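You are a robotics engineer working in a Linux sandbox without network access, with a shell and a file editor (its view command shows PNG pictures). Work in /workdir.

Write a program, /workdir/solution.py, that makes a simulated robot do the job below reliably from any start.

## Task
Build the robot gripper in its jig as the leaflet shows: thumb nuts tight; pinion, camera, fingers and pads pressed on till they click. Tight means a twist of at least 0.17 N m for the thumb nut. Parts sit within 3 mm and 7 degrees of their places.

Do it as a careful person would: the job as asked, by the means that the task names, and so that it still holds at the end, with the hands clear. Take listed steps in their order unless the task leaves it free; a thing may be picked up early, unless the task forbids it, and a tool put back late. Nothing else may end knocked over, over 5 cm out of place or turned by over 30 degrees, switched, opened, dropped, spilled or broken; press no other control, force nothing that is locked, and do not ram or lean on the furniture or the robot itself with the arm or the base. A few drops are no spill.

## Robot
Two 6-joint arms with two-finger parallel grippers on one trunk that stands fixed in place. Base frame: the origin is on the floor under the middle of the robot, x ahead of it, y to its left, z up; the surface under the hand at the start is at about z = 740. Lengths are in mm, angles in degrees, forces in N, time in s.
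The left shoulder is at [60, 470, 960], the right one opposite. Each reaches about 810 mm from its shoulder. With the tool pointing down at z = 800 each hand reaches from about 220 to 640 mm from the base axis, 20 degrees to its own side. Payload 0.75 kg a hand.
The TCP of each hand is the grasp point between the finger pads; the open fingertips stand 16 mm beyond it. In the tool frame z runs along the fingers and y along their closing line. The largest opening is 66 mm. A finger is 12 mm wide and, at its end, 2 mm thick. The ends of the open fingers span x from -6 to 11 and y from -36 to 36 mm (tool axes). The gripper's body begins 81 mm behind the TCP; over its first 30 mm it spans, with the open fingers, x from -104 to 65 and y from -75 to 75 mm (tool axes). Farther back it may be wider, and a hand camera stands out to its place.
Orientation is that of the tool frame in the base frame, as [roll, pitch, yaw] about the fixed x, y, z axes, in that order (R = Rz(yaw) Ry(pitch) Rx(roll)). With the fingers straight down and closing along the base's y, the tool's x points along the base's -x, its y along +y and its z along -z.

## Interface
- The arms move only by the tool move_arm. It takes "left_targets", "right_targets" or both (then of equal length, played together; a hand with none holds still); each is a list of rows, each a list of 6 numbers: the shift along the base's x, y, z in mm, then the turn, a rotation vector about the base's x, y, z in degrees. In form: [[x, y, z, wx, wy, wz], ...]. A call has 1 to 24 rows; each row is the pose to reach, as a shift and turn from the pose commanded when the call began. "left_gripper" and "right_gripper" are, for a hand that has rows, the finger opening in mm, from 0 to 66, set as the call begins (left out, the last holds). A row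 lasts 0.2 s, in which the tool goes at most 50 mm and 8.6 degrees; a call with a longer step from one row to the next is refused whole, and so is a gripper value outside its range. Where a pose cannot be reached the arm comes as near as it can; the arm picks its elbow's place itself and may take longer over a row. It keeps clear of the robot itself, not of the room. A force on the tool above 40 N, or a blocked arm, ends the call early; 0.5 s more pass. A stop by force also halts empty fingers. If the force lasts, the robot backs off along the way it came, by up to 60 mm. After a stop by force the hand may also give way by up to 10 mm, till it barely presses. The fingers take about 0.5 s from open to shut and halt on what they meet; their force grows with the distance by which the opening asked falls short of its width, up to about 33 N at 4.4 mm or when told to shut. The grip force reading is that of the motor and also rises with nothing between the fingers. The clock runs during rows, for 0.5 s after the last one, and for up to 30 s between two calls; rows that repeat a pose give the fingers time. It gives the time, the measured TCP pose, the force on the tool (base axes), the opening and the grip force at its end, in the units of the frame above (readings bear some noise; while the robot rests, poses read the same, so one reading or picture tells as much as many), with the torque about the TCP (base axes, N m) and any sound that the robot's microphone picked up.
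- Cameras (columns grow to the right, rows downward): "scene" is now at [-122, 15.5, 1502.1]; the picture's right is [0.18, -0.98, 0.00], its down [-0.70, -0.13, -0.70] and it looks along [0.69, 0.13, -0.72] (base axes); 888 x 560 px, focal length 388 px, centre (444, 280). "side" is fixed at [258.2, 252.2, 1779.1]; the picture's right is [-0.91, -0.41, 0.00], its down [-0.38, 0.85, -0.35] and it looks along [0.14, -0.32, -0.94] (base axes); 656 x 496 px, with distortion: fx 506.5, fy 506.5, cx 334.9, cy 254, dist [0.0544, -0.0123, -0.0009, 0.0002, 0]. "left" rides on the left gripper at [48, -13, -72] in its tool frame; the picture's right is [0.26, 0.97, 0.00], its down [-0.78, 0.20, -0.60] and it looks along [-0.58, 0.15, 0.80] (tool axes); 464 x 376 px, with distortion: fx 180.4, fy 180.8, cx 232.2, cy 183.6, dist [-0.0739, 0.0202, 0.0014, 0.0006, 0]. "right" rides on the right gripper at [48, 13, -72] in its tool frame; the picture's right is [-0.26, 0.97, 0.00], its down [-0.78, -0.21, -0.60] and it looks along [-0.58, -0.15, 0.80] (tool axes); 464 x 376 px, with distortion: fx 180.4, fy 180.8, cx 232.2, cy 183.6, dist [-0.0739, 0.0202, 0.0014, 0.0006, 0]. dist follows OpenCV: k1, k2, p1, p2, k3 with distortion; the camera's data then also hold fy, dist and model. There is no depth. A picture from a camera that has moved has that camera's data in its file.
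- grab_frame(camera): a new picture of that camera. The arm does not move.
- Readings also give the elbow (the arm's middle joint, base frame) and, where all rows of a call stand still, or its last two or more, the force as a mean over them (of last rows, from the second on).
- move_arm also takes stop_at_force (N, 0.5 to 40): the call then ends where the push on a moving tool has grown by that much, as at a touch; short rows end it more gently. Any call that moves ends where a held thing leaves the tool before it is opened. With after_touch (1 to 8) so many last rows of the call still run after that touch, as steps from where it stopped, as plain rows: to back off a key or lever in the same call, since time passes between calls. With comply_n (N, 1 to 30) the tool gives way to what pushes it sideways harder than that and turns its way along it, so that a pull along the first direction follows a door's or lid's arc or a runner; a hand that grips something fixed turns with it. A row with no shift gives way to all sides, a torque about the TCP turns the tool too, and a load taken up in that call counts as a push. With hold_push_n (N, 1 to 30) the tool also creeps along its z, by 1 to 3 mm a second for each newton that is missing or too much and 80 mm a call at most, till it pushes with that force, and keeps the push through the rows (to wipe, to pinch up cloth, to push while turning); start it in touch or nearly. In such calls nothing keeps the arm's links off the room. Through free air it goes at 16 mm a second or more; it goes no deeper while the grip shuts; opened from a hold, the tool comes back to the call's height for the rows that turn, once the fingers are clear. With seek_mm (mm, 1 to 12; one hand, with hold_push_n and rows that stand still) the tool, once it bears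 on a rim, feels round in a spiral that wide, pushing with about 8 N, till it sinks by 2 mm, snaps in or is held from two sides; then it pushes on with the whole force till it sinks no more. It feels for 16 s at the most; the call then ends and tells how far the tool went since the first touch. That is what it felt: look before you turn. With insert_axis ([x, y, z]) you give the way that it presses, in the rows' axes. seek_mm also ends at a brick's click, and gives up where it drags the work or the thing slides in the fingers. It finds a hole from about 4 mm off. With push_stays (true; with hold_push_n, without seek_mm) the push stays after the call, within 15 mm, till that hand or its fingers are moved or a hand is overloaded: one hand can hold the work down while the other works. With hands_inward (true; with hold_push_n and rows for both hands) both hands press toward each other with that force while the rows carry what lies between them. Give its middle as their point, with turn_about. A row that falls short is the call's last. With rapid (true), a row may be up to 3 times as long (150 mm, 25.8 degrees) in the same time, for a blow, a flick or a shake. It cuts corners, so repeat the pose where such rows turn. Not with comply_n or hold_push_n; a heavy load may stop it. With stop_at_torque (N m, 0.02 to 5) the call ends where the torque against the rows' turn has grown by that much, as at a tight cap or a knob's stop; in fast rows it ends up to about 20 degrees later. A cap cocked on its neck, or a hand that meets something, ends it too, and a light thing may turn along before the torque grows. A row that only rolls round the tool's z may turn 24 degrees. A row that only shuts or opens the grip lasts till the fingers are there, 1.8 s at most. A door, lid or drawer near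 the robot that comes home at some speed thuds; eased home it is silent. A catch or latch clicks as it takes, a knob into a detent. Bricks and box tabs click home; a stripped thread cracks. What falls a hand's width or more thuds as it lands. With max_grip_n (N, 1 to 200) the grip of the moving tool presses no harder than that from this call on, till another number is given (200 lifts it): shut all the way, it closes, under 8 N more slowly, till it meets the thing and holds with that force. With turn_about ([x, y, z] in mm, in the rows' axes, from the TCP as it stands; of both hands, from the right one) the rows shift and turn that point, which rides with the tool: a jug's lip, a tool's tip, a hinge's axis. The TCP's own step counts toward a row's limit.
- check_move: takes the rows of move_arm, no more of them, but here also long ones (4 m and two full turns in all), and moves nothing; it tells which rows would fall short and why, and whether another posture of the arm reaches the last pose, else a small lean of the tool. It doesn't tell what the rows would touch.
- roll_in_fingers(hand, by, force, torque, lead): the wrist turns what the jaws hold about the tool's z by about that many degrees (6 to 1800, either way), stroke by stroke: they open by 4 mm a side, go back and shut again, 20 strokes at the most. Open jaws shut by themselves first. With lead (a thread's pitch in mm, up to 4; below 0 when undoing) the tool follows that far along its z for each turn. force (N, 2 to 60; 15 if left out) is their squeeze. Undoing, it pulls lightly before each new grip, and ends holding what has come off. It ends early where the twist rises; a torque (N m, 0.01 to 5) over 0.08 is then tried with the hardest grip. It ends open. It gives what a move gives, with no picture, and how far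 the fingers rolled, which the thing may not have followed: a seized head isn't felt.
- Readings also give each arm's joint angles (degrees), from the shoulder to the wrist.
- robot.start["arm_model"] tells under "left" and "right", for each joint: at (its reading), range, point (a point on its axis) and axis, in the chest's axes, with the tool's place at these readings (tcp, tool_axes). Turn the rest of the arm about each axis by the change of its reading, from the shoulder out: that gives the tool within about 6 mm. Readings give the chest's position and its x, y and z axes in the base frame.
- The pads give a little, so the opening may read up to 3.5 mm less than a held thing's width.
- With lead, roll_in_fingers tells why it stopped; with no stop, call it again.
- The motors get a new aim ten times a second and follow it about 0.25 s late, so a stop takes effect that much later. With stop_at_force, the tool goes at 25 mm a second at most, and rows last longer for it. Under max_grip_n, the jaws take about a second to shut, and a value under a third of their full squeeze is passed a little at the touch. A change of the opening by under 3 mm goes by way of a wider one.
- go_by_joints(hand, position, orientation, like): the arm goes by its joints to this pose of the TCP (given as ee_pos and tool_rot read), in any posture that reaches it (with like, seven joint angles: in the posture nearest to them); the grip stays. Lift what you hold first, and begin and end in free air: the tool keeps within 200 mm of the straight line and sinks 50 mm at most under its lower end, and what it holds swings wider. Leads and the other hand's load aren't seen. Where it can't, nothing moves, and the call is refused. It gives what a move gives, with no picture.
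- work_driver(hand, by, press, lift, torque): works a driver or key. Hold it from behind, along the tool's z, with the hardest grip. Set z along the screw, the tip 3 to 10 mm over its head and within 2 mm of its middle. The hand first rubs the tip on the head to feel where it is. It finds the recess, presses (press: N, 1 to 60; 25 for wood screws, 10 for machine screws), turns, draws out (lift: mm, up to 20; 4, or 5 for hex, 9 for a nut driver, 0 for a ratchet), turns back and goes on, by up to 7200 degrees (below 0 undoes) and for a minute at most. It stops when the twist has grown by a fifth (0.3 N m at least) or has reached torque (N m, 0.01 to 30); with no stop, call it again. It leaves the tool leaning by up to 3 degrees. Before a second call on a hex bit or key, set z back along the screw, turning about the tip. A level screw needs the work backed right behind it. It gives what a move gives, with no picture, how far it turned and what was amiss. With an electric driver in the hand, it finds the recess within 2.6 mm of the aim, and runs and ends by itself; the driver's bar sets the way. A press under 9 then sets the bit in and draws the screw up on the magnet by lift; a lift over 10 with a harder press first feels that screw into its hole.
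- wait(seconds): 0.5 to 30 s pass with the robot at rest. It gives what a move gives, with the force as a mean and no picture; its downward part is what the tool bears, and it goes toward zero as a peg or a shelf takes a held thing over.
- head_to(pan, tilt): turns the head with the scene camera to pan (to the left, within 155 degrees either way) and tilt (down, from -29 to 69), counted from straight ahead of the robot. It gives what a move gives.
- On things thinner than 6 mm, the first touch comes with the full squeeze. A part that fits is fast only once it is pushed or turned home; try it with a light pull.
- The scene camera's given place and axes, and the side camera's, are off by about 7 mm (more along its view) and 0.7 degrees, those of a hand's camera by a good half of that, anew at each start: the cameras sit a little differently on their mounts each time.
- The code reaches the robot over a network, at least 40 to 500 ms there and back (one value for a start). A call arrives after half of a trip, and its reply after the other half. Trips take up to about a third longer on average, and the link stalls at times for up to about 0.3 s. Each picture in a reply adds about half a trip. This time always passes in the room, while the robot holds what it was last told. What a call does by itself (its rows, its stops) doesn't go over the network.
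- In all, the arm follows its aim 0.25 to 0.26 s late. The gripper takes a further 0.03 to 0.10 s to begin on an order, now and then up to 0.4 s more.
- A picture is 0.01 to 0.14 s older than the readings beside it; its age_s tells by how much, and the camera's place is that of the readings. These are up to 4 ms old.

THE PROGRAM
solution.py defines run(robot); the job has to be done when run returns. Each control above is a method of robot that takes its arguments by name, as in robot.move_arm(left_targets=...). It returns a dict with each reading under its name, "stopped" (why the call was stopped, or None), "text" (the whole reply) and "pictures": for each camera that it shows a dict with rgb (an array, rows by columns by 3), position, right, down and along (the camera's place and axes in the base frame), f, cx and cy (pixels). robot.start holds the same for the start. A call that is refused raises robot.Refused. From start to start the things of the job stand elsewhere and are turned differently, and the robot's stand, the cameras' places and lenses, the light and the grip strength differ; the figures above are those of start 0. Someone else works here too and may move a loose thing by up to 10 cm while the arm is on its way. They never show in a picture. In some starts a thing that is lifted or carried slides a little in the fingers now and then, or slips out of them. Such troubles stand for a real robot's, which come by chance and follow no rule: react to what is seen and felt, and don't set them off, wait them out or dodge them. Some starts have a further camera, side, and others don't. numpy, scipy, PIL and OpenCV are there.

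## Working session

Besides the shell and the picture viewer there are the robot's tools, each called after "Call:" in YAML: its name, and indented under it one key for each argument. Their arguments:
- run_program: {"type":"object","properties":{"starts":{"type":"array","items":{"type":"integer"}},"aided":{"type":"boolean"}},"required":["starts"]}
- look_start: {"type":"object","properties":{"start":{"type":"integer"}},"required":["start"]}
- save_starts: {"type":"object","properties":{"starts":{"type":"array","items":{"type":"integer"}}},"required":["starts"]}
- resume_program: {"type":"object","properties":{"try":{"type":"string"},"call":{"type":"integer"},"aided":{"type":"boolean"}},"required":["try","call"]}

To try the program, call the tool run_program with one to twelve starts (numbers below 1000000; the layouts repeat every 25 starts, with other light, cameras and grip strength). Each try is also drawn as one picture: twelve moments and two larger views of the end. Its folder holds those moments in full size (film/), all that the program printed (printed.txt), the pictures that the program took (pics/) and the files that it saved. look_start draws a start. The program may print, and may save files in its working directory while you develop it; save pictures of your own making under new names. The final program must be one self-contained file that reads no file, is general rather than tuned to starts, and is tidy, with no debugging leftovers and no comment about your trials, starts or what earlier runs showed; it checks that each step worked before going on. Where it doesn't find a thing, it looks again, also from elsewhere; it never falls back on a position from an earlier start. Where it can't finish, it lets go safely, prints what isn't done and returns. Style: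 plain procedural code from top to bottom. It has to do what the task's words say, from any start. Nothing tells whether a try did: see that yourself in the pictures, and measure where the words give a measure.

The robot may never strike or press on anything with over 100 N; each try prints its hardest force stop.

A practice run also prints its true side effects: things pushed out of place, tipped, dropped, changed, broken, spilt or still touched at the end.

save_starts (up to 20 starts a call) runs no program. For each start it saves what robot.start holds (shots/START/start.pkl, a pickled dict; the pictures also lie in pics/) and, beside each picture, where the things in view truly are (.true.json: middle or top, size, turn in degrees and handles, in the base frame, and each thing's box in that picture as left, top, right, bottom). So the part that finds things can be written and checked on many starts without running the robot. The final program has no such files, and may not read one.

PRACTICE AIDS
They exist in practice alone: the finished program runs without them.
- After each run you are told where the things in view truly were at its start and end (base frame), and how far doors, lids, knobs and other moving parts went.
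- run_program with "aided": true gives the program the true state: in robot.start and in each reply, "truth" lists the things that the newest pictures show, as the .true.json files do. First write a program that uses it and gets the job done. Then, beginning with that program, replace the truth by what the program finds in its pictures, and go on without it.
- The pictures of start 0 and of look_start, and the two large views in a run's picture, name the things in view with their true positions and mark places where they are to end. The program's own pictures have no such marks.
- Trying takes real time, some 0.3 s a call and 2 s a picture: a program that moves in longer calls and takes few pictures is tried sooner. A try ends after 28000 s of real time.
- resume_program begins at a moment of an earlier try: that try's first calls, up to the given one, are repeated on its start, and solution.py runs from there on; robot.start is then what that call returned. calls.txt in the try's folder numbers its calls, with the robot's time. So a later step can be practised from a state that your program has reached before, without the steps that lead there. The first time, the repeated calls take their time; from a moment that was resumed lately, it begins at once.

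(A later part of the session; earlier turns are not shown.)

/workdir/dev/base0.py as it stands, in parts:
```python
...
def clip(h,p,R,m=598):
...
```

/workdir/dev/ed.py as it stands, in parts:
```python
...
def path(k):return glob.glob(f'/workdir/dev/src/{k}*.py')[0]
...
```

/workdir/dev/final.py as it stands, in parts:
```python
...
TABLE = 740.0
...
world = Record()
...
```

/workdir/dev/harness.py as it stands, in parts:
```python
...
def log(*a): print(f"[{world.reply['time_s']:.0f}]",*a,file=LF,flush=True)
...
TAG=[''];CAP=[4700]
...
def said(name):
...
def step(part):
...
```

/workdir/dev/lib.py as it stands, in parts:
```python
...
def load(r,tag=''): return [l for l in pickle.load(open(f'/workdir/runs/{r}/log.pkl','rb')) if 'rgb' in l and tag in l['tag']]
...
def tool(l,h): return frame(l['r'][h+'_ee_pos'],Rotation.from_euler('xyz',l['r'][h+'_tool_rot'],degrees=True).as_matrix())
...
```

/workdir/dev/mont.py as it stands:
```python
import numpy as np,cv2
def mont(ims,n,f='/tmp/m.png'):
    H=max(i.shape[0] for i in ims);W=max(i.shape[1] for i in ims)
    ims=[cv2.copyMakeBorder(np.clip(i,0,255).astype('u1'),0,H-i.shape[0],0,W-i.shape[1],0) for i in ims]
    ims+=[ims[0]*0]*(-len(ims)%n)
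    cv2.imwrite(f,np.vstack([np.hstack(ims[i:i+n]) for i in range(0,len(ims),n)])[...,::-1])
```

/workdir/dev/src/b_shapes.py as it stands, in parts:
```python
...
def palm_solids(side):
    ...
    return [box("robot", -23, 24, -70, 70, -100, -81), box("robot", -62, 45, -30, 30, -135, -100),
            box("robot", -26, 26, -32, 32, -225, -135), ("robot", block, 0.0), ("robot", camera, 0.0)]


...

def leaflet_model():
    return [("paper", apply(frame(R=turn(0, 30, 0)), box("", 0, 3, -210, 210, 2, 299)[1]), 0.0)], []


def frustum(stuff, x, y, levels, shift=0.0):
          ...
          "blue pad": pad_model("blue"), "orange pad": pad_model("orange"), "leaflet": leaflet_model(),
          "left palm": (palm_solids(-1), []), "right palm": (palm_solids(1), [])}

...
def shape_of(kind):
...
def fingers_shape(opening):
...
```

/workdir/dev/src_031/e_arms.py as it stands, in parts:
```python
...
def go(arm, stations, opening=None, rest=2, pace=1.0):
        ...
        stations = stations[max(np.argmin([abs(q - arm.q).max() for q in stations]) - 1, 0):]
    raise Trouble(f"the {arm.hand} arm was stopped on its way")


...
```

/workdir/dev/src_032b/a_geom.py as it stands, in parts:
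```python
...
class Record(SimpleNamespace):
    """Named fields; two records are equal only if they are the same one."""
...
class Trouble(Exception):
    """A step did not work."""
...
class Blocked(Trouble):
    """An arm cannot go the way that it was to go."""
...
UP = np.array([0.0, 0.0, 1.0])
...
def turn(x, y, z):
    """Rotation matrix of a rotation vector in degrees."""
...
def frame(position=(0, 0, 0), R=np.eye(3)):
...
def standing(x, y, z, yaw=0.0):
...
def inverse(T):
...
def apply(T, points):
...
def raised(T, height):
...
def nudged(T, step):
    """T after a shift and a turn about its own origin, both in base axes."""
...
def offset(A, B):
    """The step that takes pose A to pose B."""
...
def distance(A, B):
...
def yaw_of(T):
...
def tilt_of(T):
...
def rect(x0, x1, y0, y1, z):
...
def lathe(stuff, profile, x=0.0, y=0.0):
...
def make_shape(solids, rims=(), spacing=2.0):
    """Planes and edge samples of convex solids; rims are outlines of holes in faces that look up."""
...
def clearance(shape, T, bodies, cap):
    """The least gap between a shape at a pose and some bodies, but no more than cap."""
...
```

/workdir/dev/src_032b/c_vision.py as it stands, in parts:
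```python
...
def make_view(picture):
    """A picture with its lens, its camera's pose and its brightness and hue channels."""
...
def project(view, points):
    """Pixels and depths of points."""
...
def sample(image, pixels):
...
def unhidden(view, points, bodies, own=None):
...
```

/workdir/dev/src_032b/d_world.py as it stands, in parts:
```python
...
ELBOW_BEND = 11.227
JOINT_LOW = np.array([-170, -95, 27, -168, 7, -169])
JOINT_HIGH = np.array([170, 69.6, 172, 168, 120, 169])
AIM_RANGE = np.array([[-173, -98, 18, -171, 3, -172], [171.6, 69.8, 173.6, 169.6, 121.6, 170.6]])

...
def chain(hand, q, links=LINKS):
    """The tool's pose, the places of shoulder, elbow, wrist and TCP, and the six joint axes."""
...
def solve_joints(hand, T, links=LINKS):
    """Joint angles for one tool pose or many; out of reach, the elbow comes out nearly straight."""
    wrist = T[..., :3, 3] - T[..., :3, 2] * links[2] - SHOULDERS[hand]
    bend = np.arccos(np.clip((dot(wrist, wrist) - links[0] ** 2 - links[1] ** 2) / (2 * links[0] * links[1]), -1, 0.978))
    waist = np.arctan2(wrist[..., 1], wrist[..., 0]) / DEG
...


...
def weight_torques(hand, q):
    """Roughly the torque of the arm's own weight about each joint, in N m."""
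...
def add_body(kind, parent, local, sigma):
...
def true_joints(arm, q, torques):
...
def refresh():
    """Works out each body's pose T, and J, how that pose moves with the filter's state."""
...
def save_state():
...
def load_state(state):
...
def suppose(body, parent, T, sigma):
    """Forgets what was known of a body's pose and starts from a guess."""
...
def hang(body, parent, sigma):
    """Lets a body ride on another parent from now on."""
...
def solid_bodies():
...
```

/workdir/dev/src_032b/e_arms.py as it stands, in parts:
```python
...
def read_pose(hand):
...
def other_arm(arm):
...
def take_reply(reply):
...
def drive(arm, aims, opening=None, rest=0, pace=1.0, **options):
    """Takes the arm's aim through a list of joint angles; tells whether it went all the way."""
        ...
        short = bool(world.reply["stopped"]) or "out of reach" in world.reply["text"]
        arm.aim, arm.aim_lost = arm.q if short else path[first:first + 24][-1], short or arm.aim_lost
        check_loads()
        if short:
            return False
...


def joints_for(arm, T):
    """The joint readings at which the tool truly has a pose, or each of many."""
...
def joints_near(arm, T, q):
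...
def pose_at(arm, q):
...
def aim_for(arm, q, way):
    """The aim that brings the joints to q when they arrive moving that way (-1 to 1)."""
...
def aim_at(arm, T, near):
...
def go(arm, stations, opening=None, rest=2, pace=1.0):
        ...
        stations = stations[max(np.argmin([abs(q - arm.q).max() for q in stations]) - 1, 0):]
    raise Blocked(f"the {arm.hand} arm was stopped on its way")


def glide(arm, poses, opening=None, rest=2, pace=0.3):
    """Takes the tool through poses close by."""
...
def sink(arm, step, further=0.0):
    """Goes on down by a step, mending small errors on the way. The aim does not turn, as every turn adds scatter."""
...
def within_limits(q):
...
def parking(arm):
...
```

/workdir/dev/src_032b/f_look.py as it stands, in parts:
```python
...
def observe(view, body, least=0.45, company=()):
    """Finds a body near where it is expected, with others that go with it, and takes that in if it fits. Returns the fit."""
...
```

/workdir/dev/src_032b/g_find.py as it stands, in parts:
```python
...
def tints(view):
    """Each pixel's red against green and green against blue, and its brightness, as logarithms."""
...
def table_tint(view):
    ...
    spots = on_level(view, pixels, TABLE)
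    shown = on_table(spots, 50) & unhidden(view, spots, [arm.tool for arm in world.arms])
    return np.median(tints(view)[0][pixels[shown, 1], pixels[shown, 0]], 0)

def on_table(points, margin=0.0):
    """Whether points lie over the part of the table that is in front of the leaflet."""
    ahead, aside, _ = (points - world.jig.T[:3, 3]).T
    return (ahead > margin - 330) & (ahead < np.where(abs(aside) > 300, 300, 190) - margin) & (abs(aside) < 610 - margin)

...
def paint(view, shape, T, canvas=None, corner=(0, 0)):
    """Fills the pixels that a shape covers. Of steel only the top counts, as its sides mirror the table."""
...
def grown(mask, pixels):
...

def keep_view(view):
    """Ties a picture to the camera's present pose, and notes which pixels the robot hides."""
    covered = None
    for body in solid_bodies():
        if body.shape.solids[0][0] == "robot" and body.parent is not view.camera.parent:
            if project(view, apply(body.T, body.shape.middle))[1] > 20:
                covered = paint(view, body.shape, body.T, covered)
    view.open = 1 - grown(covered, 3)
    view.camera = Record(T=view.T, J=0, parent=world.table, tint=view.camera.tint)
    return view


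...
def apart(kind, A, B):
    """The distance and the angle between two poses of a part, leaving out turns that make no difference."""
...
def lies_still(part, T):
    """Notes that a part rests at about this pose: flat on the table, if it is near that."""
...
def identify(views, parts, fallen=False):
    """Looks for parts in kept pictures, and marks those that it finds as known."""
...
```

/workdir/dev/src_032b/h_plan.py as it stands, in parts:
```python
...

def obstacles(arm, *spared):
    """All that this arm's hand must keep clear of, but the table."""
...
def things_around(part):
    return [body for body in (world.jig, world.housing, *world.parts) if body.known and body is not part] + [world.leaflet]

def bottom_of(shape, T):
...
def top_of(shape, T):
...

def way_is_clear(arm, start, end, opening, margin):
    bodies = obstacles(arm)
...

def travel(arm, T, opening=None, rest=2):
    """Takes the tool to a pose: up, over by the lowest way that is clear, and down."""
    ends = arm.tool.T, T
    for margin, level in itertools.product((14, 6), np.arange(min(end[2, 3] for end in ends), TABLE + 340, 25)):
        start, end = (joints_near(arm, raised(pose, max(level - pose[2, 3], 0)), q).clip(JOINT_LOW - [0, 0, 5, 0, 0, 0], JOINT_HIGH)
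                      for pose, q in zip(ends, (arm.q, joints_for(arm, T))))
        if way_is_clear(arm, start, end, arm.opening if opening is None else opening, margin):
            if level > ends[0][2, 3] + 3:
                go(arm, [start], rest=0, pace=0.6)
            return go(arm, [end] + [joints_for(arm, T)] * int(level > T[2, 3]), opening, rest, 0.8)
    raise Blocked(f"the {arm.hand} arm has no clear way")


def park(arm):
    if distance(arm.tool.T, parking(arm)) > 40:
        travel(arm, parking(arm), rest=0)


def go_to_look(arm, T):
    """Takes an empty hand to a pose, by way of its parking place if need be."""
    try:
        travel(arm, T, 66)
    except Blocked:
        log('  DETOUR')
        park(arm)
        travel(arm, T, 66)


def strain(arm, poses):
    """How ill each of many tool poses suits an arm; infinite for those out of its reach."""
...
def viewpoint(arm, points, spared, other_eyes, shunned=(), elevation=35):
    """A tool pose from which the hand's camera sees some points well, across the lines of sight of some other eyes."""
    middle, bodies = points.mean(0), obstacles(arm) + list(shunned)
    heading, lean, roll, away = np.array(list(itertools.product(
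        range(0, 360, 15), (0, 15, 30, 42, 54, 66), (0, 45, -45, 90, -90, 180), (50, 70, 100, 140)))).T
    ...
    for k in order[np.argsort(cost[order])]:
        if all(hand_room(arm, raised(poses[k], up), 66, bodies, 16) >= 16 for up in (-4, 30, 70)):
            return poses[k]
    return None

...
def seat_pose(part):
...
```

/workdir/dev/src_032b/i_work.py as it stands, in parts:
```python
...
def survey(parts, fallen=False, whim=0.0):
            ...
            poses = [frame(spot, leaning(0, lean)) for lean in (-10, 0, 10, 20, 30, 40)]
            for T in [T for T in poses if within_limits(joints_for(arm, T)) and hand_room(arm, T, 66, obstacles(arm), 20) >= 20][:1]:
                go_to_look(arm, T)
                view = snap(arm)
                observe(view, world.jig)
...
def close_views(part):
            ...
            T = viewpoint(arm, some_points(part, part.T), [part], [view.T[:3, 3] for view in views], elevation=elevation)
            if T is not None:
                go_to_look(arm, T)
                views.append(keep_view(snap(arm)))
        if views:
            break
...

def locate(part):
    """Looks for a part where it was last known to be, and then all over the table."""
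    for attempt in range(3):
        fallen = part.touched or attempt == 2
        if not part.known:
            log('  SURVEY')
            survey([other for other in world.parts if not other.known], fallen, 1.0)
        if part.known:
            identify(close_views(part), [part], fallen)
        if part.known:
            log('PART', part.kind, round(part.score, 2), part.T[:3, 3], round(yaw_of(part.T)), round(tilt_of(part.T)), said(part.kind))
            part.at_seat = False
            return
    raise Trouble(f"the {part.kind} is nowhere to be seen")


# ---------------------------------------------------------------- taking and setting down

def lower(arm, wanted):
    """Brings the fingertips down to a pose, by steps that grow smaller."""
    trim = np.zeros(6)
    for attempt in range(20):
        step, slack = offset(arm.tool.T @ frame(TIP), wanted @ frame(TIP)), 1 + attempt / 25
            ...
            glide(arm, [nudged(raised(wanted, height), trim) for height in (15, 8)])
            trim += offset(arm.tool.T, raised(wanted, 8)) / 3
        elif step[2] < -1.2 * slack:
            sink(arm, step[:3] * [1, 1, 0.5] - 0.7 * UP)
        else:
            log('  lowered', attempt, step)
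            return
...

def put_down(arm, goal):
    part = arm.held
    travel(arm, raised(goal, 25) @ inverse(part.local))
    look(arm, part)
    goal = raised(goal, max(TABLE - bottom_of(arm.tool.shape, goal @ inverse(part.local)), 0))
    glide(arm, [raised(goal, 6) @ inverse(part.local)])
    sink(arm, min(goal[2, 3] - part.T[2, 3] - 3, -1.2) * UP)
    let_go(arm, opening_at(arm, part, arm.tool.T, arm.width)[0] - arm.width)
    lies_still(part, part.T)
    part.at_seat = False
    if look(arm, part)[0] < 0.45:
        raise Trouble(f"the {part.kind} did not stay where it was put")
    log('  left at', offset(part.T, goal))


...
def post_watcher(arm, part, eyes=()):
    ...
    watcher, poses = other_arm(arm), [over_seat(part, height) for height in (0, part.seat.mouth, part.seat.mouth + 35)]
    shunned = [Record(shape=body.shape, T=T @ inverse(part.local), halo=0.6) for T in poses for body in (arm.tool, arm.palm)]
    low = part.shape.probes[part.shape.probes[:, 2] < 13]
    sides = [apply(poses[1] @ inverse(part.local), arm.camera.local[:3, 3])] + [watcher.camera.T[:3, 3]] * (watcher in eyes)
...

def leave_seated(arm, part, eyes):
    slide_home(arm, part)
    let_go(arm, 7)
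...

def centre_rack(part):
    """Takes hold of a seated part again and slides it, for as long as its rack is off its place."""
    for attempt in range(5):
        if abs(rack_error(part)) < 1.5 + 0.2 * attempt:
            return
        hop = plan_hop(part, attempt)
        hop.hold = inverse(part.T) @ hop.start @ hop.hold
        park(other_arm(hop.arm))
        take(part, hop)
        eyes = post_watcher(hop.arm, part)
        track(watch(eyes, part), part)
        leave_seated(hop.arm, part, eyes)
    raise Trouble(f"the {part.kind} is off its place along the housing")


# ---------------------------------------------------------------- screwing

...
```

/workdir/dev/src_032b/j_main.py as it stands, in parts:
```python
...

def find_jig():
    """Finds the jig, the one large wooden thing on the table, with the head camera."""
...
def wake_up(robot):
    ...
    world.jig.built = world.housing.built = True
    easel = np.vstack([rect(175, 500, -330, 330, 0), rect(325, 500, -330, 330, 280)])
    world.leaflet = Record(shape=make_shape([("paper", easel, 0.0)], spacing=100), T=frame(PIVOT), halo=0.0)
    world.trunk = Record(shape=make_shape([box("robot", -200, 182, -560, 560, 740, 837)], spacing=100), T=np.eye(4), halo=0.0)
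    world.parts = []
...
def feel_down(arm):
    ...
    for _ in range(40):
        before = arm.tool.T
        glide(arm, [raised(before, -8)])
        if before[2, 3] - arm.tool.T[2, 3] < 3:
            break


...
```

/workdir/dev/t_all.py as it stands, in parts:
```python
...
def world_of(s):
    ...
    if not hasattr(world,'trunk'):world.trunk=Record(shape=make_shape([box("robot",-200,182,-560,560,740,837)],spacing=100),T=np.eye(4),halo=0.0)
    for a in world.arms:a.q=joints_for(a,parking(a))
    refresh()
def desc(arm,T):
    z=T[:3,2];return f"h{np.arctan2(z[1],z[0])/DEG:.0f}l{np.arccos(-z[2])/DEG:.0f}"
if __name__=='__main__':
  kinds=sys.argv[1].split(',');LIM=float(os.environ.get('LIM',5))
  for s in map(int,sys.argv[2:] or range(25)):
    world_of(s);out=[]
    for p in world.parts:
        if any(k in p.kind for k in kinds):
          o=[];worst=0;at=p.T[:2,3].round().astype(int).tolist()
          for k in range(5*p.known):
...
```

View /tmp/m.png

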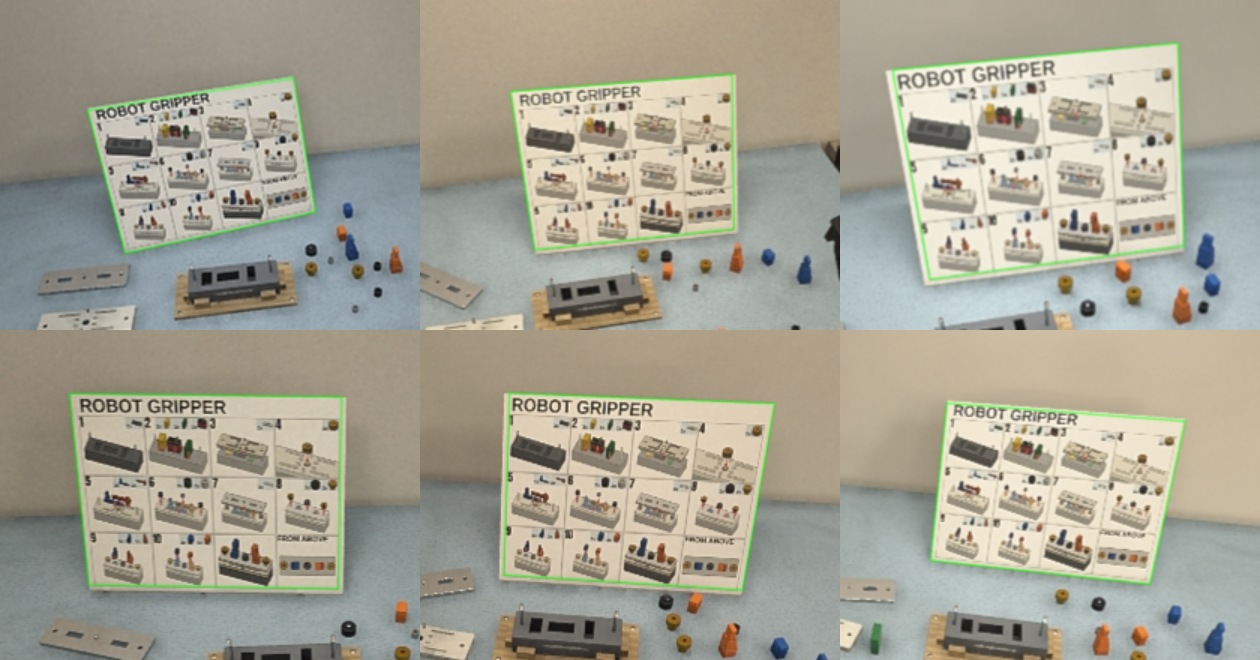

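```bash
cd /workdir; cat > /tmp/t4.py <<'E'
import sys;sys.path.insert(0,'/workdir/dev')
from t_leaf import *
R={};W=[]
for s in range(0,25,2):
    cp=sorted(glob.glob(f'/workdir/runs/0*_start{s}/cp_0.pkl'))[-1];world_of(s)
    v=make_view(pic(sorted(glob.glob(os.path.dirname(cp)+'/pics/*_scene.png'))[-1]));v.T=world.eye.T;v.camera=world.eye
    L=add_body('leaflet',None,frame(world.jig.T[:3,3]+[175,0,0]),[20,50,.3,.1,.5,5]);S0=save_state()
    lib.observe(v,L);T=L.T
    wm=tints(v)[0].sum(2);g=lambda P:np.median(sample(wm,project(v,P)[0][None]))
    t=g(np.c_[np.mgrid[300:700:20,-400:400:20].reshape(2,-1).T,np.full(800,740)])
    W.append((t,g(apply(world.jig.T,np.c_[np.linspace(-100,100,30),np.full(30,-49),np.full(30,7)]))-t,g(apply(T@frame(R=turn(0,30,0)),np.c_[np.zeros(30),np.linspace(-200,200,30),np.full(30,290)]))-t))
    for w in (211,213,215,217):
      for lo,hi in((2,299),(2,303),(2,307),(2,311),(6,311),(6,315)):
        load_state(S0);suppose(L,None,T,[4,4,.3,.1,.3,.5]);L.shape=make_shape([("paper", apply(frame(R=turn(0, 30, 0)), box("", 0, 2, -w, w, lo, hi)[1]), 0.0)],spacing=6)
        R.setdefault((w,lo,hi),[]).append(lib.observe(v,L))
print(sorted([(round(np.mean(x),3),k) for k,x in R.items()])[::-1][:8]);print(np.array(W).T)
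E
python /tmp/t4.py | sed 's/np.float64//g'
```

```text
[((0.983), (213, 2, 307)), ((0.983), (211, 2, 303)), ((0.955), (213, 2, 303)), ((0.91), (215, 2, 307)), ((0.896), (211, 2, 307)), ((0.872), (213, 2, 299)), ((0.869), (213, 6, 311)), ((0.863), (215, 2, 299))]
[[-0.04 -0.17 -0.01 -0.12 -0.04 -0.1  -0.15 -0.02 -0.08 -0.02 -0.12  0.07 -0.06]
 [ 0.52  0.53  0.51  0.53  0.52  0.53  0.53  0.54  0.52  0.51  0.53  0.53  0.52]
 [ 0.17  0.18  0.18  0.22  0.21  0.21  0.2   0.21  0.21  0.21  0.21  0.18  0.13]]
```

```bash
cd /workdir; dev/e <<'E'
fn('''def leaflet_model():
    sheet = [(0, y, z) for y in (-212, 212) for z in (2, 305)] + [(110, 0, 150)]
    return [("paper", np.array(sheet) @ turn(0, 30, 0).T, 0.0)], []
''')
rep('''"left palm": (palm_solids(-1), []), "right palm": (palm_solids(1), [])}''',
'''"left palm": (palm_solids(-1), []), "right palm": (palm_solids(1), []), "forearm": forearm_model()}''')
rep('''box("robot", -26, 26, -32, 32, -225, -135), ("robot", block, 0.0), ("robot", camera, 0.0)]
''','''lathe("robot", [(38, -200), (38, -135)]), ("robot", block, 0.0), ("robot", camera, 0.0)]


def forearm_model():
    return [lathe("robot", [(35, -350), (58, -320), (46, -230), (46, 15), (25, 42)])], []
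''')
# finding
rep('''unhidden(view, spots, [arm.tool for arm in world.arms])''','''unhidden(view, spots, solid_bodies())''')
fn('''def on_table(points, margin=0.0):
    ahead, aside, _ = (points - world.jig.T[:3, 3]).T
    return (ahead > margin - 330) & (ahead < 300 - margin) & (abs(aside) < 610 - margin)
''')
fn('''def keep_view(view):
    """Ties a picture to the camera's present pose, and notes which pixels show neither the robot nor the leaflet."""
    covered = None
    for body in solid_bodies():
        if body.shape.solids[0][0] in ("robot", "paper") and body.parent is not view.camera.parent:
            if project(view, apply(body.T, body.shape.middle))[1] > 20:
                covered = paint(view, body.shape, body.T, covered)
    view.open = 1 - grown(covered, 3)
    view.camera = Record(T=view.T, J=0, parent=world.table, tint=view.camera.tint)
    return view
''')
fn('''def find_near(view, bodies, guesses, sigma, least):
    """Looks for a body, and for those that hang on it, near some poses in turn; tells whether it found them."""
    before = save_state()
    for T in guesses:
        suppose(bodies[0], None, T, sigma)
        if np.mean([mean_fit([view], body) for body in bodies]) > least:
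            return True
        load_state(before)
    return False


def wooden_spots(view):
    """The three places where most of a jig's area is of a much warmer colour than the table."""
    spots = np.mgrid[250:800:5, -500:500:5, TABLE:TABLE + 1].T[0]
    warmth = sample(tints(view)[0].sum(2), project(view, spots)[0])
    wood = cv2.blur(1.0 * (warmth > np.median(warmth) + 0.36), (23, 47), borderType=cv2.BORDER_CONSTANT)
    for _ in range(3):
        spot = spots.reshape(-1, 3)[wood.argmax()]
        wood[np.linalg.norm(spots - spot, axis=2) < 20] = 0
        yield spot


def find_jig():
    """Finds the jig, and the leaflet that stands behind it, with the head camera."""
    for pan in (0, -20, 20, 10, -10, 0):
        view, before = snap_scene(), save_state()
        guesses = [standing(*spot, -90) for spot in wooden_spots(view)]
        if find_near(view, [world.jig, world.housing], guesses, [15, 15, 0.3, 0.02, 0.02, 6], 0.65):
            guesses = [frame(world.jig.T[:3, 3] + [185, aside, 0]) for aside in (0, 90, -90, 180, -180)]
            if find_near(view, [world.leaflet], guesses, [20, 45, 0.3, 0.1, 0.5, 5], 0.75):
                return
        load_state(before)
        take_reply(world.robot.head_to(pan=pan, tilt=48))
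    raise Trouble("the jig and its leaflet are nowhere to be seen")
''','find_jig')
rep('''    easel = np.vstack([rect(175, 500, -330, 330, 0), rect(325, 500, -330, 330, 280)])
    world.leaflet = Record(shape=make_shape([("paper", easel, 0.0)], spacing=100), T=frame(PIVOT), halo=0.0)
''','''    world.leaflet = add_body("leaflet", None, np.eye(4), np.zeros(6))
''')
# room
fn('''def limbs(arm, q, opening):
    """An arm's forearm, palm, fingers and load at some joint angles."""
    T, (_, places, axes) = pose_at(arm, q), chain(arm.hand, true_joints(arm, q, arm.torques))
    forearm = frame(places[2], np.c_[np.cross(axes[2], axes[3]), axes[2], axes[3]])
    pieces = [(shape_of("forearm"), forearm), (arm.palm.shape, T), (fingers_shape(round(max(opening, 0))), T)]
    pieces += [(arm.held.shape, T @ arm.held.local)] if arm.held else []
    return [Record(shape=shape, T=pose, halo=0.6) for shape, pose in pieces]


def gap_between(some, others, cap):
    return min(clearance(body.shape, body.T, others, cap) for body in some)


def limbs_of_other(arm):
    other = other_arm(arm)
    return limbs(other, other.q, other.opening)


def obstacles(arm):
    """All that this arm's hand must keep clear of, but the table."""
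    return [body for body in solid_bodies() if body not in (arm.tool, arm.palm, arm.held)] + [world.trunk]
''','obstacles')
rep('''if body.known and body is not part] + [world.leaflet]''','''if body.known and body is not part]''')
rep('''for body in (world.jig, world.housing, *world.parts) if''','''for body in (world.jig, world.housing, world.leaflet, *world.parts) if''')
fn('''def between(start, end):
    return np.linspace(start, end, int((abs(end - start) / [2.5, 2.5, 3, 7, 7, 14]).max()) + 2)


def way_is_clear(arm, start, end, opening, margin):
    bodies = obstacles(arm)
    for q in between(start, end):
        hand = limbs(arm, q, opening)[1:] + limbs(arm, q, arm.opening)[2:3]
        if min(gap_between(hand, bodies, margin), *(bottom_of(limb.shape, limb.T) - TABLE for limb in hand)) < margin:
            return False
    return True


def passes_other_arm(arm, stations, opening, margin):
    """Whether a way keeps off the other arm. Near its ends it may come as close as these do."""
    others, way = limbs_of_other(arm), np.vstack([between(*leg) for leg in zip(stations, stations[1:])])
    room = np.array([gap_between(limbs(arm, q, max(opening, arm.opening)), others, margin) for q in way])
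    steps = np.arange(len(way))
    return (room >= np.minimum(np.minimum(room[0] + steps, room[-1] + steps[::-1]) - 4, margin)).all()
''','way_is_clear')
fn('''def travel(arm, T, opening=None, rest=2):
    """Takes the tool to a pose: up, over by the lowest way that is clear, and down."""
    ends, goal, width = (arm.tool.T, T), joints_for(arm, T), arm.opening if opening is None else opening
    for margin, level in itertools.product((14, 6), np.arange(min(end[2, 3] for end in ends), TABLE + 340, 25)):
        start, end = (joints_near(arm, raised(pose, max(level - pose[2, 3], 0)), q).clip(*WAY_RANGE)
                      for pose, q in zip(ends, (arm.q, goal)))
        if way_is_clear(arm, start, end, width, margin) and passes_other_arm(arm, [arm.q, start, end, goal], width, margin + 14):
            if level > ends[0][2, 3] + 3:
                go(arm, [start], rest=0, pace=0.6)
            return go(arm, [end] + [goal] * int(level > T[2, 3]), opening, rest, 0.8)
    raise NoWay(f"the {arm.hand} arm has no clear way")
''')
fn('''def park(arm):
    """Takes a hand out of the way. If the other hand is empty and hems it in, that one goes first."""
    try:
        if distance(arm.tool.T, parking(arm)) > 40:
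            travel(arm, parking(arm), rest=0)
    except NoWay:
        if other_arm(arm).held:
            raise
        for mover in (other_arm(arm), arm):
            travel(mover, parking(mover), rest=0)
''')
fn('''def go_to_look(arm, T):
    """Takes an empty hand to a viewpoint, by way of its parking place if need be; tells whether it got there."""
    for detour in (False, True) * (T is not None):
        with contextlib.suppress(NoWay):
            if detour:
                park(arm)
            travel(arm, T, 66)
            return True
        log('  DETOUR', detour)
    return False
''')
rep('''JOINT_LOW = np.array([-170, -95, 27,''','''JOINT_LOW = np.array([-170, -95, 33,''')
rep('''AIM_RANGE =''','''WAY_RANGE = JOINT_LOW - [0, 0, 6, 0, 0, 0], JOINT_HIGH
AIM_RANGE =''')
rep('''-1, 0.978))''','''-1, 0.95))''')
rep('''    raise Blocked(f"the {arm.hand} arm was stopped on its way")''','''    raise Trouble(f"the {arm.hand} arm was stopped on its way")''')
rep('''        arm.aim, arm.aim_lost = arm.q if short else path[first:first + 24][-1], short or arm.aim_lost
''','''        arm.aim, arm.aim_lost = arm.q if short else path[first:first + 24][-1], short or arm.aim_lost
        other_arm(arm).aim_lost |= bool(world.reply["stopped"])
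''')
E
grep -n "Blocked\|class " dev/src/*.py; grep -n "go_to_look\|viewpoint(" dev/src/*.py | cut -c1-160
```

```text
dev/src/a_geom.py:14:class Record(SimpleNamespace):
dev/src/a_geom.py:19:class Trouble(Exception):
dev/src/a_geom.py:23:class NoGrip(Trouble):
dev/src/a_geom.py:27:class Blocked(Trouble):
dev/src/h_plan.py:90:def go_to_look(arm, T):
dev/src/h_plan.py:119:def viewpoint(arm, points, spared, other_eyes, shunned=(), elevation=35):
dev/src/i_work.py:49:                go_to_look(arm, T)
dev/src/i_work.py:66:            T = viewpoint(arm, some_points(part, part.T), [part], [view.T[:3, 3] for view in views], elevation=elevation)
dev/src/i_work.py:68:                go_to_look(arm, T)
dev/src/i_work.py:192:    T = viewpoint(watcher, apply(raised(poses[1], 4), low[::len(low) // 20 + 1]), [part, arm.tool, arm.palm],
dev/src/i_work.py:195:        go_to_look(watcher, T)
dev/src/i_work.py:257:            T = viewpoint(arm, some_points(part, over_seat(part, 6)), [part], sides,
dev/src/i_work.py:260:                go_to_look(arm, T)
```

```bash
cd /workdir; sed -n 14,32p dev/src/a_geom.py; dev/e <<'E'
rep('''        if all(hand_room(arm, raised(poses[k], up), 66, bodies, 16) >= 16 for up in (-4, 30, 70)):
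            return poses[k]
''','''        if all(hand_room(arm, T, 66, bodies, 16) >= 16 and gap_between(limbs(arm, joints_for(arm, T), 66), others, 20) >= 20
               for T in (raised(poses[k], up) for up in (-4, 30, 70))):
            return poses[k]
''')
rep('''    middle, bodies = points.mean(0), obstacles(arm) + list(shunned)
''','''    middle, bodies, others = points.mean(0), obstacles(arm) + list(shunned), limbs_of_other(arm) + list(shunned)
''')
rep('''            for T in [T for T in poses if within_limits(joints_for(arm, T)) and hand_room(arm, T, 66, obstacles(arm), 20) >= 20][:1]:
                go_to_look(arm, T)
''','''            poses = (T for T in poses if within_limits(joints_for(arm, T)) and hand_room(arm, T, 66, obstacles(arm), 20) >= 20)
            if go_to_look(arm, next(poses, None)):
''')
rep('''            if T is not None:
                go_to_look(arm, T)
                views.append(''','''            if go_to_look(arm, T):
                views.append(''')
rep('''            if T is not None:
                go_to_look(arm, T)
                eyes, sides''','''            if go_to_look(arm, T):
                eyes, sides''')
rep('''    if T is not None:
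        go_to_look(watcher, T)
    return [watcher, arm] if T is not None or watcher in eyes else [arm]
''','''    return [watcher, arm] if go_to_look(watcher, T) or watcher in eyes else [arm]
''')
rep('''    shunned = [Record(shape=body.shape, T=T @ inverse(part.local), halo=0.6) for T in poses for body in (arm.tool, arm.palm)]
''','''    shunned = [limb for T in poses for limb in limbs(arm, joints_for(arm, T @ inverse(part.local)), arm.opening)[:3]]
''')
fn('''def locate(part):
    """Looks for a part where it was last known to be, and then all over the table, until it has seen it from close by."""
    for attempt in range(4):
        fallen = part.touched or attempt > 1
        if not part.known:
            log('  SURVEY')
            survey([other for other in world.parts if not other.known], fallen, 1.0)
        expected = part.T
        if part.known:
            identify(close_views(part), [part], fallen)
        if part.known:
            log('PART', part.kind, round(part.score, 2), part.T[:3, 3], round(yaw_of(part.T)), round(tilt_of(part.T)), said(part.kind))
        if part.known and (apart(part.kind, expected, part.T)[0] < 25 or attempt == 3):
            part.at_seat = False
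            return
    raise Trouble(f"the {part.kind} is nowhere to be seen")
''')
rep('''            sink(arm, step[:3] * [1, 1, 0.5] - 0.7 * UP)
        else:
''','''            before = arm.tool.T
            sink(arm, step[:3] * [1, 1, 0.5] - 0.7 * UP)
            stalls = (stalls + 1) * (before[2, 3] - arm.tool.T[2, 3] < 0.3)
        else:
''')
rep('''        elif step[2] < -1.2 * slack:
''','''        elif step[2] < (-3.5 if stalls > 2 else -1.2 * slack):
''')
rep('''    """Brings the fingertips down to a pose, by steps that grow smaller."""
    trim = np.zeros(6)
''','''    """Brings the fingertips down to a pose, or onto what lies just over it, by steps that grow smaller."""
    trim, stalls = np.zeros(6), 0
''')
rep('''            trim += offset(arm.tool.T, raised(wanted, 8)) / 3
''','''            trim, stalls = trim + offset(arm.tool.T, raised(wanted, 8)) / 3, 0
''')
fn('''def put_down(arm, goal):
    part = arm.held
    travel(arm, raised(release_pose(arm, goal), 25))
    look(arm, part)
    T = release_pose(arm, goal)
    glide(arm, [raised(T, 6)])
    sink(arm, min((T @ part.local - part.T)[2, 3] - 3, -1.2) * UP)
    let_go(arm, opening_at(arm, part, arm.tool.T, arm.width)[0] - arm.width)
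    lies_still(part, part.T)
    part.at_seat = False
    if look(arm, part)[0] < 0.45:
        raise Trouble(f"the {part.kind} did not stay where it was put")
    log('  left at', offset(part.T, goal))
''')
rep('''def put_down(arm, goal):''','''def release_pose(arm, goal):
    """The tool pose that brings what it holds to a goal, or as near as the table lets the hand come."""
    T = goal @ inverse(arm.held.local)
    return raised(T, max(TABLE - bottom_of(arm.tool.shape, T), TABLE + 5 - bottom_of(arm.palm.shape, T), 0))


def put_down(arm, goal):''')
fn('''def slide_home(arm, part, beyond):
    """Slides a held part with its rack along the housing, to a little beyond its place if it is known to spring back."""
    for _ in range(10):
        error = rack_error(part) + beyond
        if abs(error) < 0.7:
            break
        log('  slide', round(error, 2))
        shift = np.copysign(np.clip(abs(error), 1.2, 2.5), error) * world.housing.T[:3, 0]
        drive(arm, [aim_at(arm, nudged(chain(arm.hand, arm.aim)[0], np.r_[shift, 0, 0, 0]), arm.aim)], rest=1)
''')
rep('''def leave_seated(arm, part, eyes):
    slide_home(arm, part)''','''def leave_seated(arm, part, eyes, beyond=0.0):
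    slide_home(arm, part, beyond)''')
fn('''def centre_rack(part):
    """Takes hold of a seated part again and slides it, for as long as its rack is off its place."""
    beyond = 0.0
    for attempt in range(6):
        if abs(rack_error(part)) < (1.1 if part.kind.endswith("pad") else 1.6) + 0.2 * attempt:
            return
        beyond += np.clip(rack_error(part), -2, 2) * (0.7 if attempt else 0.25)
        hop = plan_hop(part, attempt // 3)
        hop.hold = inverse(part.T) @ hop.start @ hop.hold
        park(other_arm(hop.arm))
        take(part, hop)
        eyes = post_watcher(hop.arm, part)
        track(watch(eyes, part), part)
        leave_seated(hop.arm, part, eyes, beyond)
    raise Trouble(f"the {part.kind} is off its place along the housing")
''')
E
sed -i 's/class Blocked(Trouble):/class NoWay(Trouble):/' dev/src/a_geom.py; cat dev/build.py; cat dev/all; cat dev/t_way.py | head -40
```

```text
class Record(SimpleNamespace):
    """Named fields; two records are equal only if they are the same one."""
    __eq__, __ne__, __hash__ = object.__eq__, object.__ne__, object.__hash__


class Trouble(Exception):
    """A step did not work."""


class NoGrip(Trouble):
    """No hand can get at a part."""


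class Blocked(Trouble):
    """An arm cannot go the way that it was to go."""


# ---------------------------------------------------------------- poses

import glob,re,ast
s='\n\n\n'.join(open(f).read().strip('\n') for f in sorted(glob.glob('/workdir/dev/src/*.py')))+'\n'
s=re.sub(r'^ *log(\.step)?\(.*\n','',s,flags=re.M)
s=re.sub(r'^def radial\(.*?(?=^\S)','',s,flags=re.M|re.S)
t=ast.parse(s);open('/workdir/dev/final.py','w').write(s)
names=[n.name for n in t.body if isinstance(n,ast.FunctionDef)]+[n.targets[0].id for n in t.body if isinstance(n,ast.Assign)]
print(len(s.split('\n')),'lines; unused:',[n for n in names if len(re.findall(r'\b'+n+r'\b',s))<2],'long:',sum(len(l)>130 for l in s.split('\n')))
import builtins,symtable
top=symtable.symtable(s,'s','exec');G={x.get_name() for x in top.get_symbols() if x.is_assigned() or x.is_imported()}|set(dir(builtins))
def walk(tb):
    for x in tb.get_symbols():
        if x.is_global() and x.get_name() not in G:print('UNDEFINED',tb.get_name(),x.get_name())
        if tb.get_type()=='function' and x.is_local() and not x.is_referenced() and x.get_name() not in('_','.0') and not any(x.get_name() in c.get_identifiers() for c in tb.get_children()):print('unused local',tb.get_name(),x.get_name())
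    for c in tb.get_children():walk(c)
walk(top)
#!/bin/bash
cd /workdir; python dev/t_all.py $1 $(seq 0 12) > /tmp/a.txt 2>&1 & python dev/t_all.py $1 $(seq 13 24) > /tmp/b.txt 2>&1; wait; cat /tmp/a.txt /tmp/b.txt | grep -v '^[0-9]* [-0-9]* $'
import sys,os;sys.path.insert(0,'/workdir/dev');os.chdir('/tmp')
from harness import *
run,cp,t,h=sys.argv[1],sys.argv[2],float(sys.argv[3]),sys.argv[4]
restore(Record(start=None,Refused=None),f'{run}/cp_{cp}.pkl')
M=pickle.load(open(f'/workdir/runs/{run}/moves.pkl','rb'))
m=[m for m in M if m['t']<=t][-1]
take_reply(dict(m['reply'],text=''))
arm=[a for a in world.arms if a.hand[0]==h][0]
print(arm.q,arm.tool.T[:3,3],JOINT_LOW,JOINT_HIGH)
T=parking(arm);ends=arm.tool.T,T
for level in np.arange(min(end[2, 3] for end in ends), TABLE + 340, 25):
    start, end = (joints_near(arm, raised(pose, max(level - pose[2, 3], 0)), q).clip(JOINT_LOW - [0, 0, 5, 0, 0, 0], JOINT_HIGH) for pose, q in zip(ends, (arm.q, joints_for(arm, T))))
    worst=[]
    for i,q in enumerate(np.linspace(start,end,30)):
        P=pose_at(arm,q)
        for nm,s in(('f',fingers_shape(66)),('p',arm.palm.shape)):
            for b in obstacles(arm):worst.append((round(clearance(s,P,[b],30),1),i,nm,getattr(b,'kind','fixed')))
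    print(round(level),start.round(),end.round(),min(worst))
```

```bash
cd /workdir; dev/e <<'E'
rep('''    """An arm cannot go the way that it was to go."""''','''    """There is no clear way for an arm."""''')
rep('''    """Makes the commanded pose the one that is read now."""
    q = solve_joints(arm.hand, read_pose(arm.hand)).clip(*AIM_RANGE)
''','''    """Sets the commanded pose anew, to one that keeps the arm where it is."""
    q = aim_for(arm, arm.q, 0).clip(*AIM_RANGE)
''')
E
cat > dev/t_jig.py <<'E'
import sys,json,os,time;sys.path.insert(0,'/workdir/dev')
import lib
from lib import *
lib.log=lambda *a:None
def pic(path):
    d=json.load(open(path[:-4]+'.json'));d['rgb']=cv2.imread(path)[...,::-1];return d
st=pickle.load(open('/workdir/shots/0/start.pkl','rb'));F={}
for d in sorted(glob.glob('/workdir/runs/0[23]*_start*')):
    f=sorted(glob.glob(d+'/pics/*_scene.png'))
    if len(f)>1:F[int(d.split('start')[1])]=f[1]
class R:
    start=st
    def grab_frame(s,camera):return dict(pictures=dict(scene=pic(s.f)))
    def head_to(s,**k):raise KeyError
out=[]
for s,f in sorted(F.items()):
    r=R();r.f=f;res=[]
    for k in range(2):
        wake_up(r)
        try:find_jig();v=snap_scene();res.append([*(world.leaflet.T[:2,3]-world.jig.T[:2,3]),yaw_of(world.leaflet.T),100*observe(v,world.leaflet),100*observe(v,world.jig)])
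        except KeyError:res.append([0]*5)
    out.append(f"{s}:{np.round(res[0]).astype(int).tolist()}"+('' if np.ptp(res,axis=0)[:3].max()<5 else f" DIFF {np.round(res[1])}"))
print(' '.join(out).replace(', ',','))
E
time python dev/t_jig.py
```

```text
0:[207,-76,1,98,92] 1:[215,-64,-2,98,92] 2:[182,-40,9,98,93] 3:[185,6,5,99,92] 4:[152,-113,-3,98,93] 5:[178,90,6,99,92] DIFF [208.  91.   5.  78.  79.] 6:[178,-105,-5,98,91] 7:[171,2,9,99,93] 8:[152,58,2,98,91] 9:[159,-120,-1,98,92] 10:[160,5,-3,99,94] 11:[153,80,0,98,92] 12:[200,-31,4,98,93] 13:[190,-111,11,98,91] 14:[147,-79,1,98,93] 15:[139,10,1,99,95] 16:[146,-7,2,98,92] 17:[169,18,9,99,92] 18:[184,-11,8,99,94] 19:[143,3,-1,98,93] 20:[152,11,3,99,92] 21:[200,112,-5,99,92] 22:[162,-11,4,98,90] 23:[168,-79,6,98,89] 24:[194,4,4,98,91] 26:[215,-66,-2,97,91] 29:[154,-111,-2,99,94] 30:[177,91,7,99,95] 31:[179,-102,-5,98,94] 32:[170,0,9,98,93] 34:[160,-120,-1,98,93] 35:[159,7,-2,98,92] 38:[188,-113,10,98,95] 40:[137,9,1,98,93] 41:[146,-5,3,98,92] 42:[171,16,9,98,92] 43:[184,-12,7,98,91] 44:[143,4,-1,98,92] 45:[153,10,3,98,93] 46:[198,113,-4,98,93] 47:[162,-12,4,98,90] 50:[206,-77,1,98,91]
real	0m34.336s
user	0m32.427s
sys	0m1.948s
```

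```bash
cd /workdir; dev/e <<'E'
rep('''for aside in (0, 90, -90, 180, -180)]''','''for aside in (0, 60, -60, 120, -120, 180, -180)]''')
rep('''0.5, 5], 0.75)''','''0.5, 5], 0.87)''')
rep('''0.02, 6], 0.65)''','''0.02, 6], 0.7)''')
E
python - <<'E'
s=open('/workdir/dev/t_all.py').read()
s=s.replace('''    for a in world.arms:a.q=joints_for(a,parking(a))
    refresh()
''','''    for a in world.arms:a.q=joints_for(a,parking(a))
    refresh()
    if not hasattr(world.leaflet,'kind'):
        import json
        f=sorted(glob.glob(os.path.dirname(sorted(glob.glob(f'/workdir/runs/0*_start{s}/cp_0.pkl'))[-1])+'/pics/*_scene.png'))[-1]
        v=make_view(dict(json.load(open(f[:-4]+'.json')),rgb=cv2.imread(f)[...,::-1]));v.T=world.eye.T;v.camera=world.eye
        world.leaflet=add_body("leaflet",None,np.eye(4),np.zeros(6))
        assert find_near(v,[world.leaflet],[frame(world.jig.T[:3,3]+[185,a,0]) for a in (0,60,-60,120,-120)],[20,45,.3,.1,.5,5],.87)
    for p in world.parts:
        if not p.known and p.kind=='blue pad':p.known=True;lies_still(p,standing(741.6,-217.6,740,96))
''')
open('/workdir/dev/t_all.py','w').write(s)
E
cat > dev/t_dry.py <<'E'
"""dry run: all travels and viewpoints of the whole job, without the robot"""
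import sys;sys.path.insert(0,'/workdir/dev')
from t_all import *
import collections
C=collections.Counter();G=[99,'']
def go(arm,stations,opening=None,*a,**k):
    if opening is not None:arm.opening=opening;arm.tool.shape=fingers_shape(round(opening))
    o=limbs_of_other(arm)
    for q in stations:
        if distance(other_arm(arm).tool.T,parking(other_arm(arm)))>40:
          for x in between(arm.q,q):
            g=gap_between(limbs(arm,x,arm.opening),o,30)
            if g<G[0]:G[:]=round(g),TAG[0]
        arm.q=q
    arm.torques=weight_torques(arm.hand,arm.q);refresh()
lib.go=go
def lg(*a):C[' '.join(map(str,a)).strip()]+=1
lib.log=lg
_vp=lib.viewpoint
def vp(*a,**k):
    T=_vp(*a,**k);C['vp']+=1
    if T is None and len(a)>4:C['none '+TAG[0]]+=1
    return T
lib.viewpoint=vp
lib.snap=lambda arm:Record(T=arm.camera.T);lib.keep_view=lambda v:v;lib.watch=lambda *a:[]
def cs(part,v):part.located=True
lib.check_seat=cs
def release(arm,p):
    hang(p,world.table,np.zeros(6));arm.held=None;go(arm,[arm.q],min(arm.opening+8,66));glide(arm,[raised(arm.tool.T,top_of(p.shape,p.T)-bottom_of(arm.tool.shape,arm.tool.T)+15)])
for s in map(int,sys.argv[1:]):
    world_of(s);C.clear();G[:]=99,'';t=time.process_time()
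    for p in order_of_work():
      TAG[0]=p.kind
      try:
        if p.built:inspect(p);continue
        if p.known:
          close_views(p)
          for k in range(6):
            for m in range(6):
                try:h=plan_hop(p,.8*m);break
                except NoGrip:C['nogrip '+p.kind]+=1;h=None
            if not h:break
            a=h.arm;lies_still(p,h.start);park(other_arm(a));travel(a,raised(p.T@h.hold,50),h.width+8);glide(a,[p.T@h.hold],h.width);a.held=p;hang(p,a.tool,np.zeros(6));glide(a,[raised(a.tool.T,20)])
            if h.last:
                travel(a,over_seat(p,max(p.seat.mouth,11)+28)@inverse(p.local));e=post_watcher(a,p)
                for _ in range(3):glide(a,[over_seat(p,p.seat.mouth+15)@inverse(p.local)]);e=post_watcher(a,p,e)
                glide(a,[seat_pose(p)@inverse(p.local)]);release(a,p);break
            travel(a,raised(h.goal,25)@inverse(p.local));glide(a,[h.goal@inverse(p.local)]);release(a,p)
        if p.seat.fixing=='screw':
            a,st=widest_stroke(p);park(other_arm(a));travel(a,raised(frame(p.T[:3,3])@st[0],30),38);glide(a,[raised(frame(p.T[:3,3])@st[-1],30)])
      except Trouble as e:
        C[f'TROUBLE {p.kind} {e}']+=1
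        for a in world.arms:a.held=None;a.q=joints_for(a,parking(a))
      suppose(p,p.seat.base,seat_pose(p),np.zeros(6));p.known=p.built=True
    try:[park(a) for a in world.arms]
    except Trouble:C['END']+=1
    print(s,'gap',G,dict(C),round(time.process_time()-t),flush=True)
E
(python dev/t_dry.py 0 2 4 15 17 > /tmp/a.txt 2>&1 &  python dev/t_dry.py 14 18 19 20 9 > /tmp/b.txt 2>&1; wait; cat /tmp/a.txt /tmp/b.txt)
```

```text
Traceback (most recent call last):
  File "/workdir/dev/t_dry.py", line 35, in <module>
    if p.built:inspect(p);continue
               ~~~~~~~^^^
  File "/workdir/dev/src/i_work.py", line 260, in inspect
    sides, seated, part.known = blind_sides(part), part.seated, True
                                                   ^^^^^^^^^^^
AttributeError: 'Record' object has no attribute 'seated'. Did you mean: 'seat'?
14 gap [21, 'orange pad'] {'vp': 122, 'DETOUR False': 4} 56
Traceback (most recent call last):
  File "/workdir/dev/t_dry.py", line 35, in <module>
    if p.built:inspect(p);continue
               ~~~~~~~^^^
  File "/workdir/dev/src/i_work.py", line 260, in inspect
    sides, seated, part.known = blind_sides(part), part.seated, True
                                                   ^^^^^^^^^^^
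AttributeError: 'Record' object has no attribute 'seated'. Did you mean: 'seat'?
```

```bash
cd /workdir; sed -i 's/p.known=p.built=True$/p.known=p.built=p.seated=True/' dev/t_dry.py; (timeout 570 python dev/t_dry.py 17 0 2 4 15 1 3 5 6 7 > /tmp/a.txt 2>&1 &  timeout 570 python dev/t_dry.py 18 19 20 9 8 10 11 16 13 12 > /tmp/b.txt 2>&1; wait; cat /tmp/a.txt /tmp/b.txt)
```

```text
17 gap [21, 'thumb nut'] {'vp': 122, 'DETOUR False': 3} 63
0 gap [21, 'orange rack'] {'vp': 116} 38
2 gap [20, 'blue rack'] {'vp': 122, 'DETOUR False': 6, 'DETOUR True': 6} 49
4 gap [19, 'orange pad'] {'vp': 122, 'DETOUR False': 2} 47
15 gap [21, 'thumb nut'] {'vp': 122, 'DETOUR False': 3} 53
1 gap [21, 'thumb nut'] {'vp': 122} 52
3 gap [19, 'orange finger'] {'vp': 122, 'DETOUR False': 4} 72
5 gap [19, 'orange finger'] {'vp': 122} 58
6 gap [20, 'servo'] {'vp': 122, 'DETOUR False': 1} 58
7 gap [20, 'thumb nut'] {'vp': 122} 52
18 gap [20, 'blue rack'] {'vp': 122, 'DETOUR False': 3} 50
19 gap [21, 'thumb nut'] {'vp': 122, 'DETOUR False': 4} 47
20 gap [21, 'blue pad'] {'vp': 122, 'DETOUR False': 4, 'nogrip palm camera': 2} 47
9 gap [19, 'blue rack'] {'vp': 122, 'DETOUR False': 6, 'DETOUR True': 5} 49
8 gap [18, 'cover'] {'vp': 122} 52
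10 gap [21, 'thumb nut'] {'vp': 122, 'DETOUR False': 2} 55
11 gap [21, 'thumb nut'] {'vp': 122} 58
16 gap [19, 'orange finger'] {'vp': 122} 68
13 gap [18, 'blue pad'] {'vp': 122, 'DETOUR False': 3} 57
12 gap [19, 'orange pad'] {'vp': 122, 'DETOUR False': 2} 49
```

```bash
cd /workdir; dev/e <<'E'
rep('''for up in (-4, 30, 70))):''','''for up in (-4, 30, 70, 110))):''')
E
(timeout 570 python dev/t_dry.py 2 17 21 22 > /tmp/a.txt 2>&1 &  timeout 570 python dev/t_dry.py 9 18 23 24 > /tmp/b.txt 2>&1; wait; cat /tmp/a.txt /tmp/b.txt)
```

```text
2 gap [20, 'blue rack'] {'vp': 122, 'DETOUR False': 3} 54
17 gap [21, 'battery'] {'vp': 122, 'DETOUR False': 1} 63
21 gap [20, 'spacer'] {'vp': 122} 61
22 gap [19, 'orange finger'] {'vp': 122, 'DETOUR False': 1} 58
9 gap [20, 'deck'] {'vp': 122, 'DETOUR False': 3} 58
18 gap [20, 'blue rack'] {'vp': 122} 53
23 gap [21, 'blue pad'] {'vp': 122} 63
24 gap [20, 'blue rack'] {'vp': 122} 58
```

```bash
cd /workdir; LIM=7 timeout 570 dev/all a,e,i,o,u
```

```text
20 36 palm camera[652, -38] FAIL moved orange finger FAIL r15z18 h50l48(5,inf)>h0l48(1,0) l24z6 h-100l28(0,0)>h-40l28(0,0)
```

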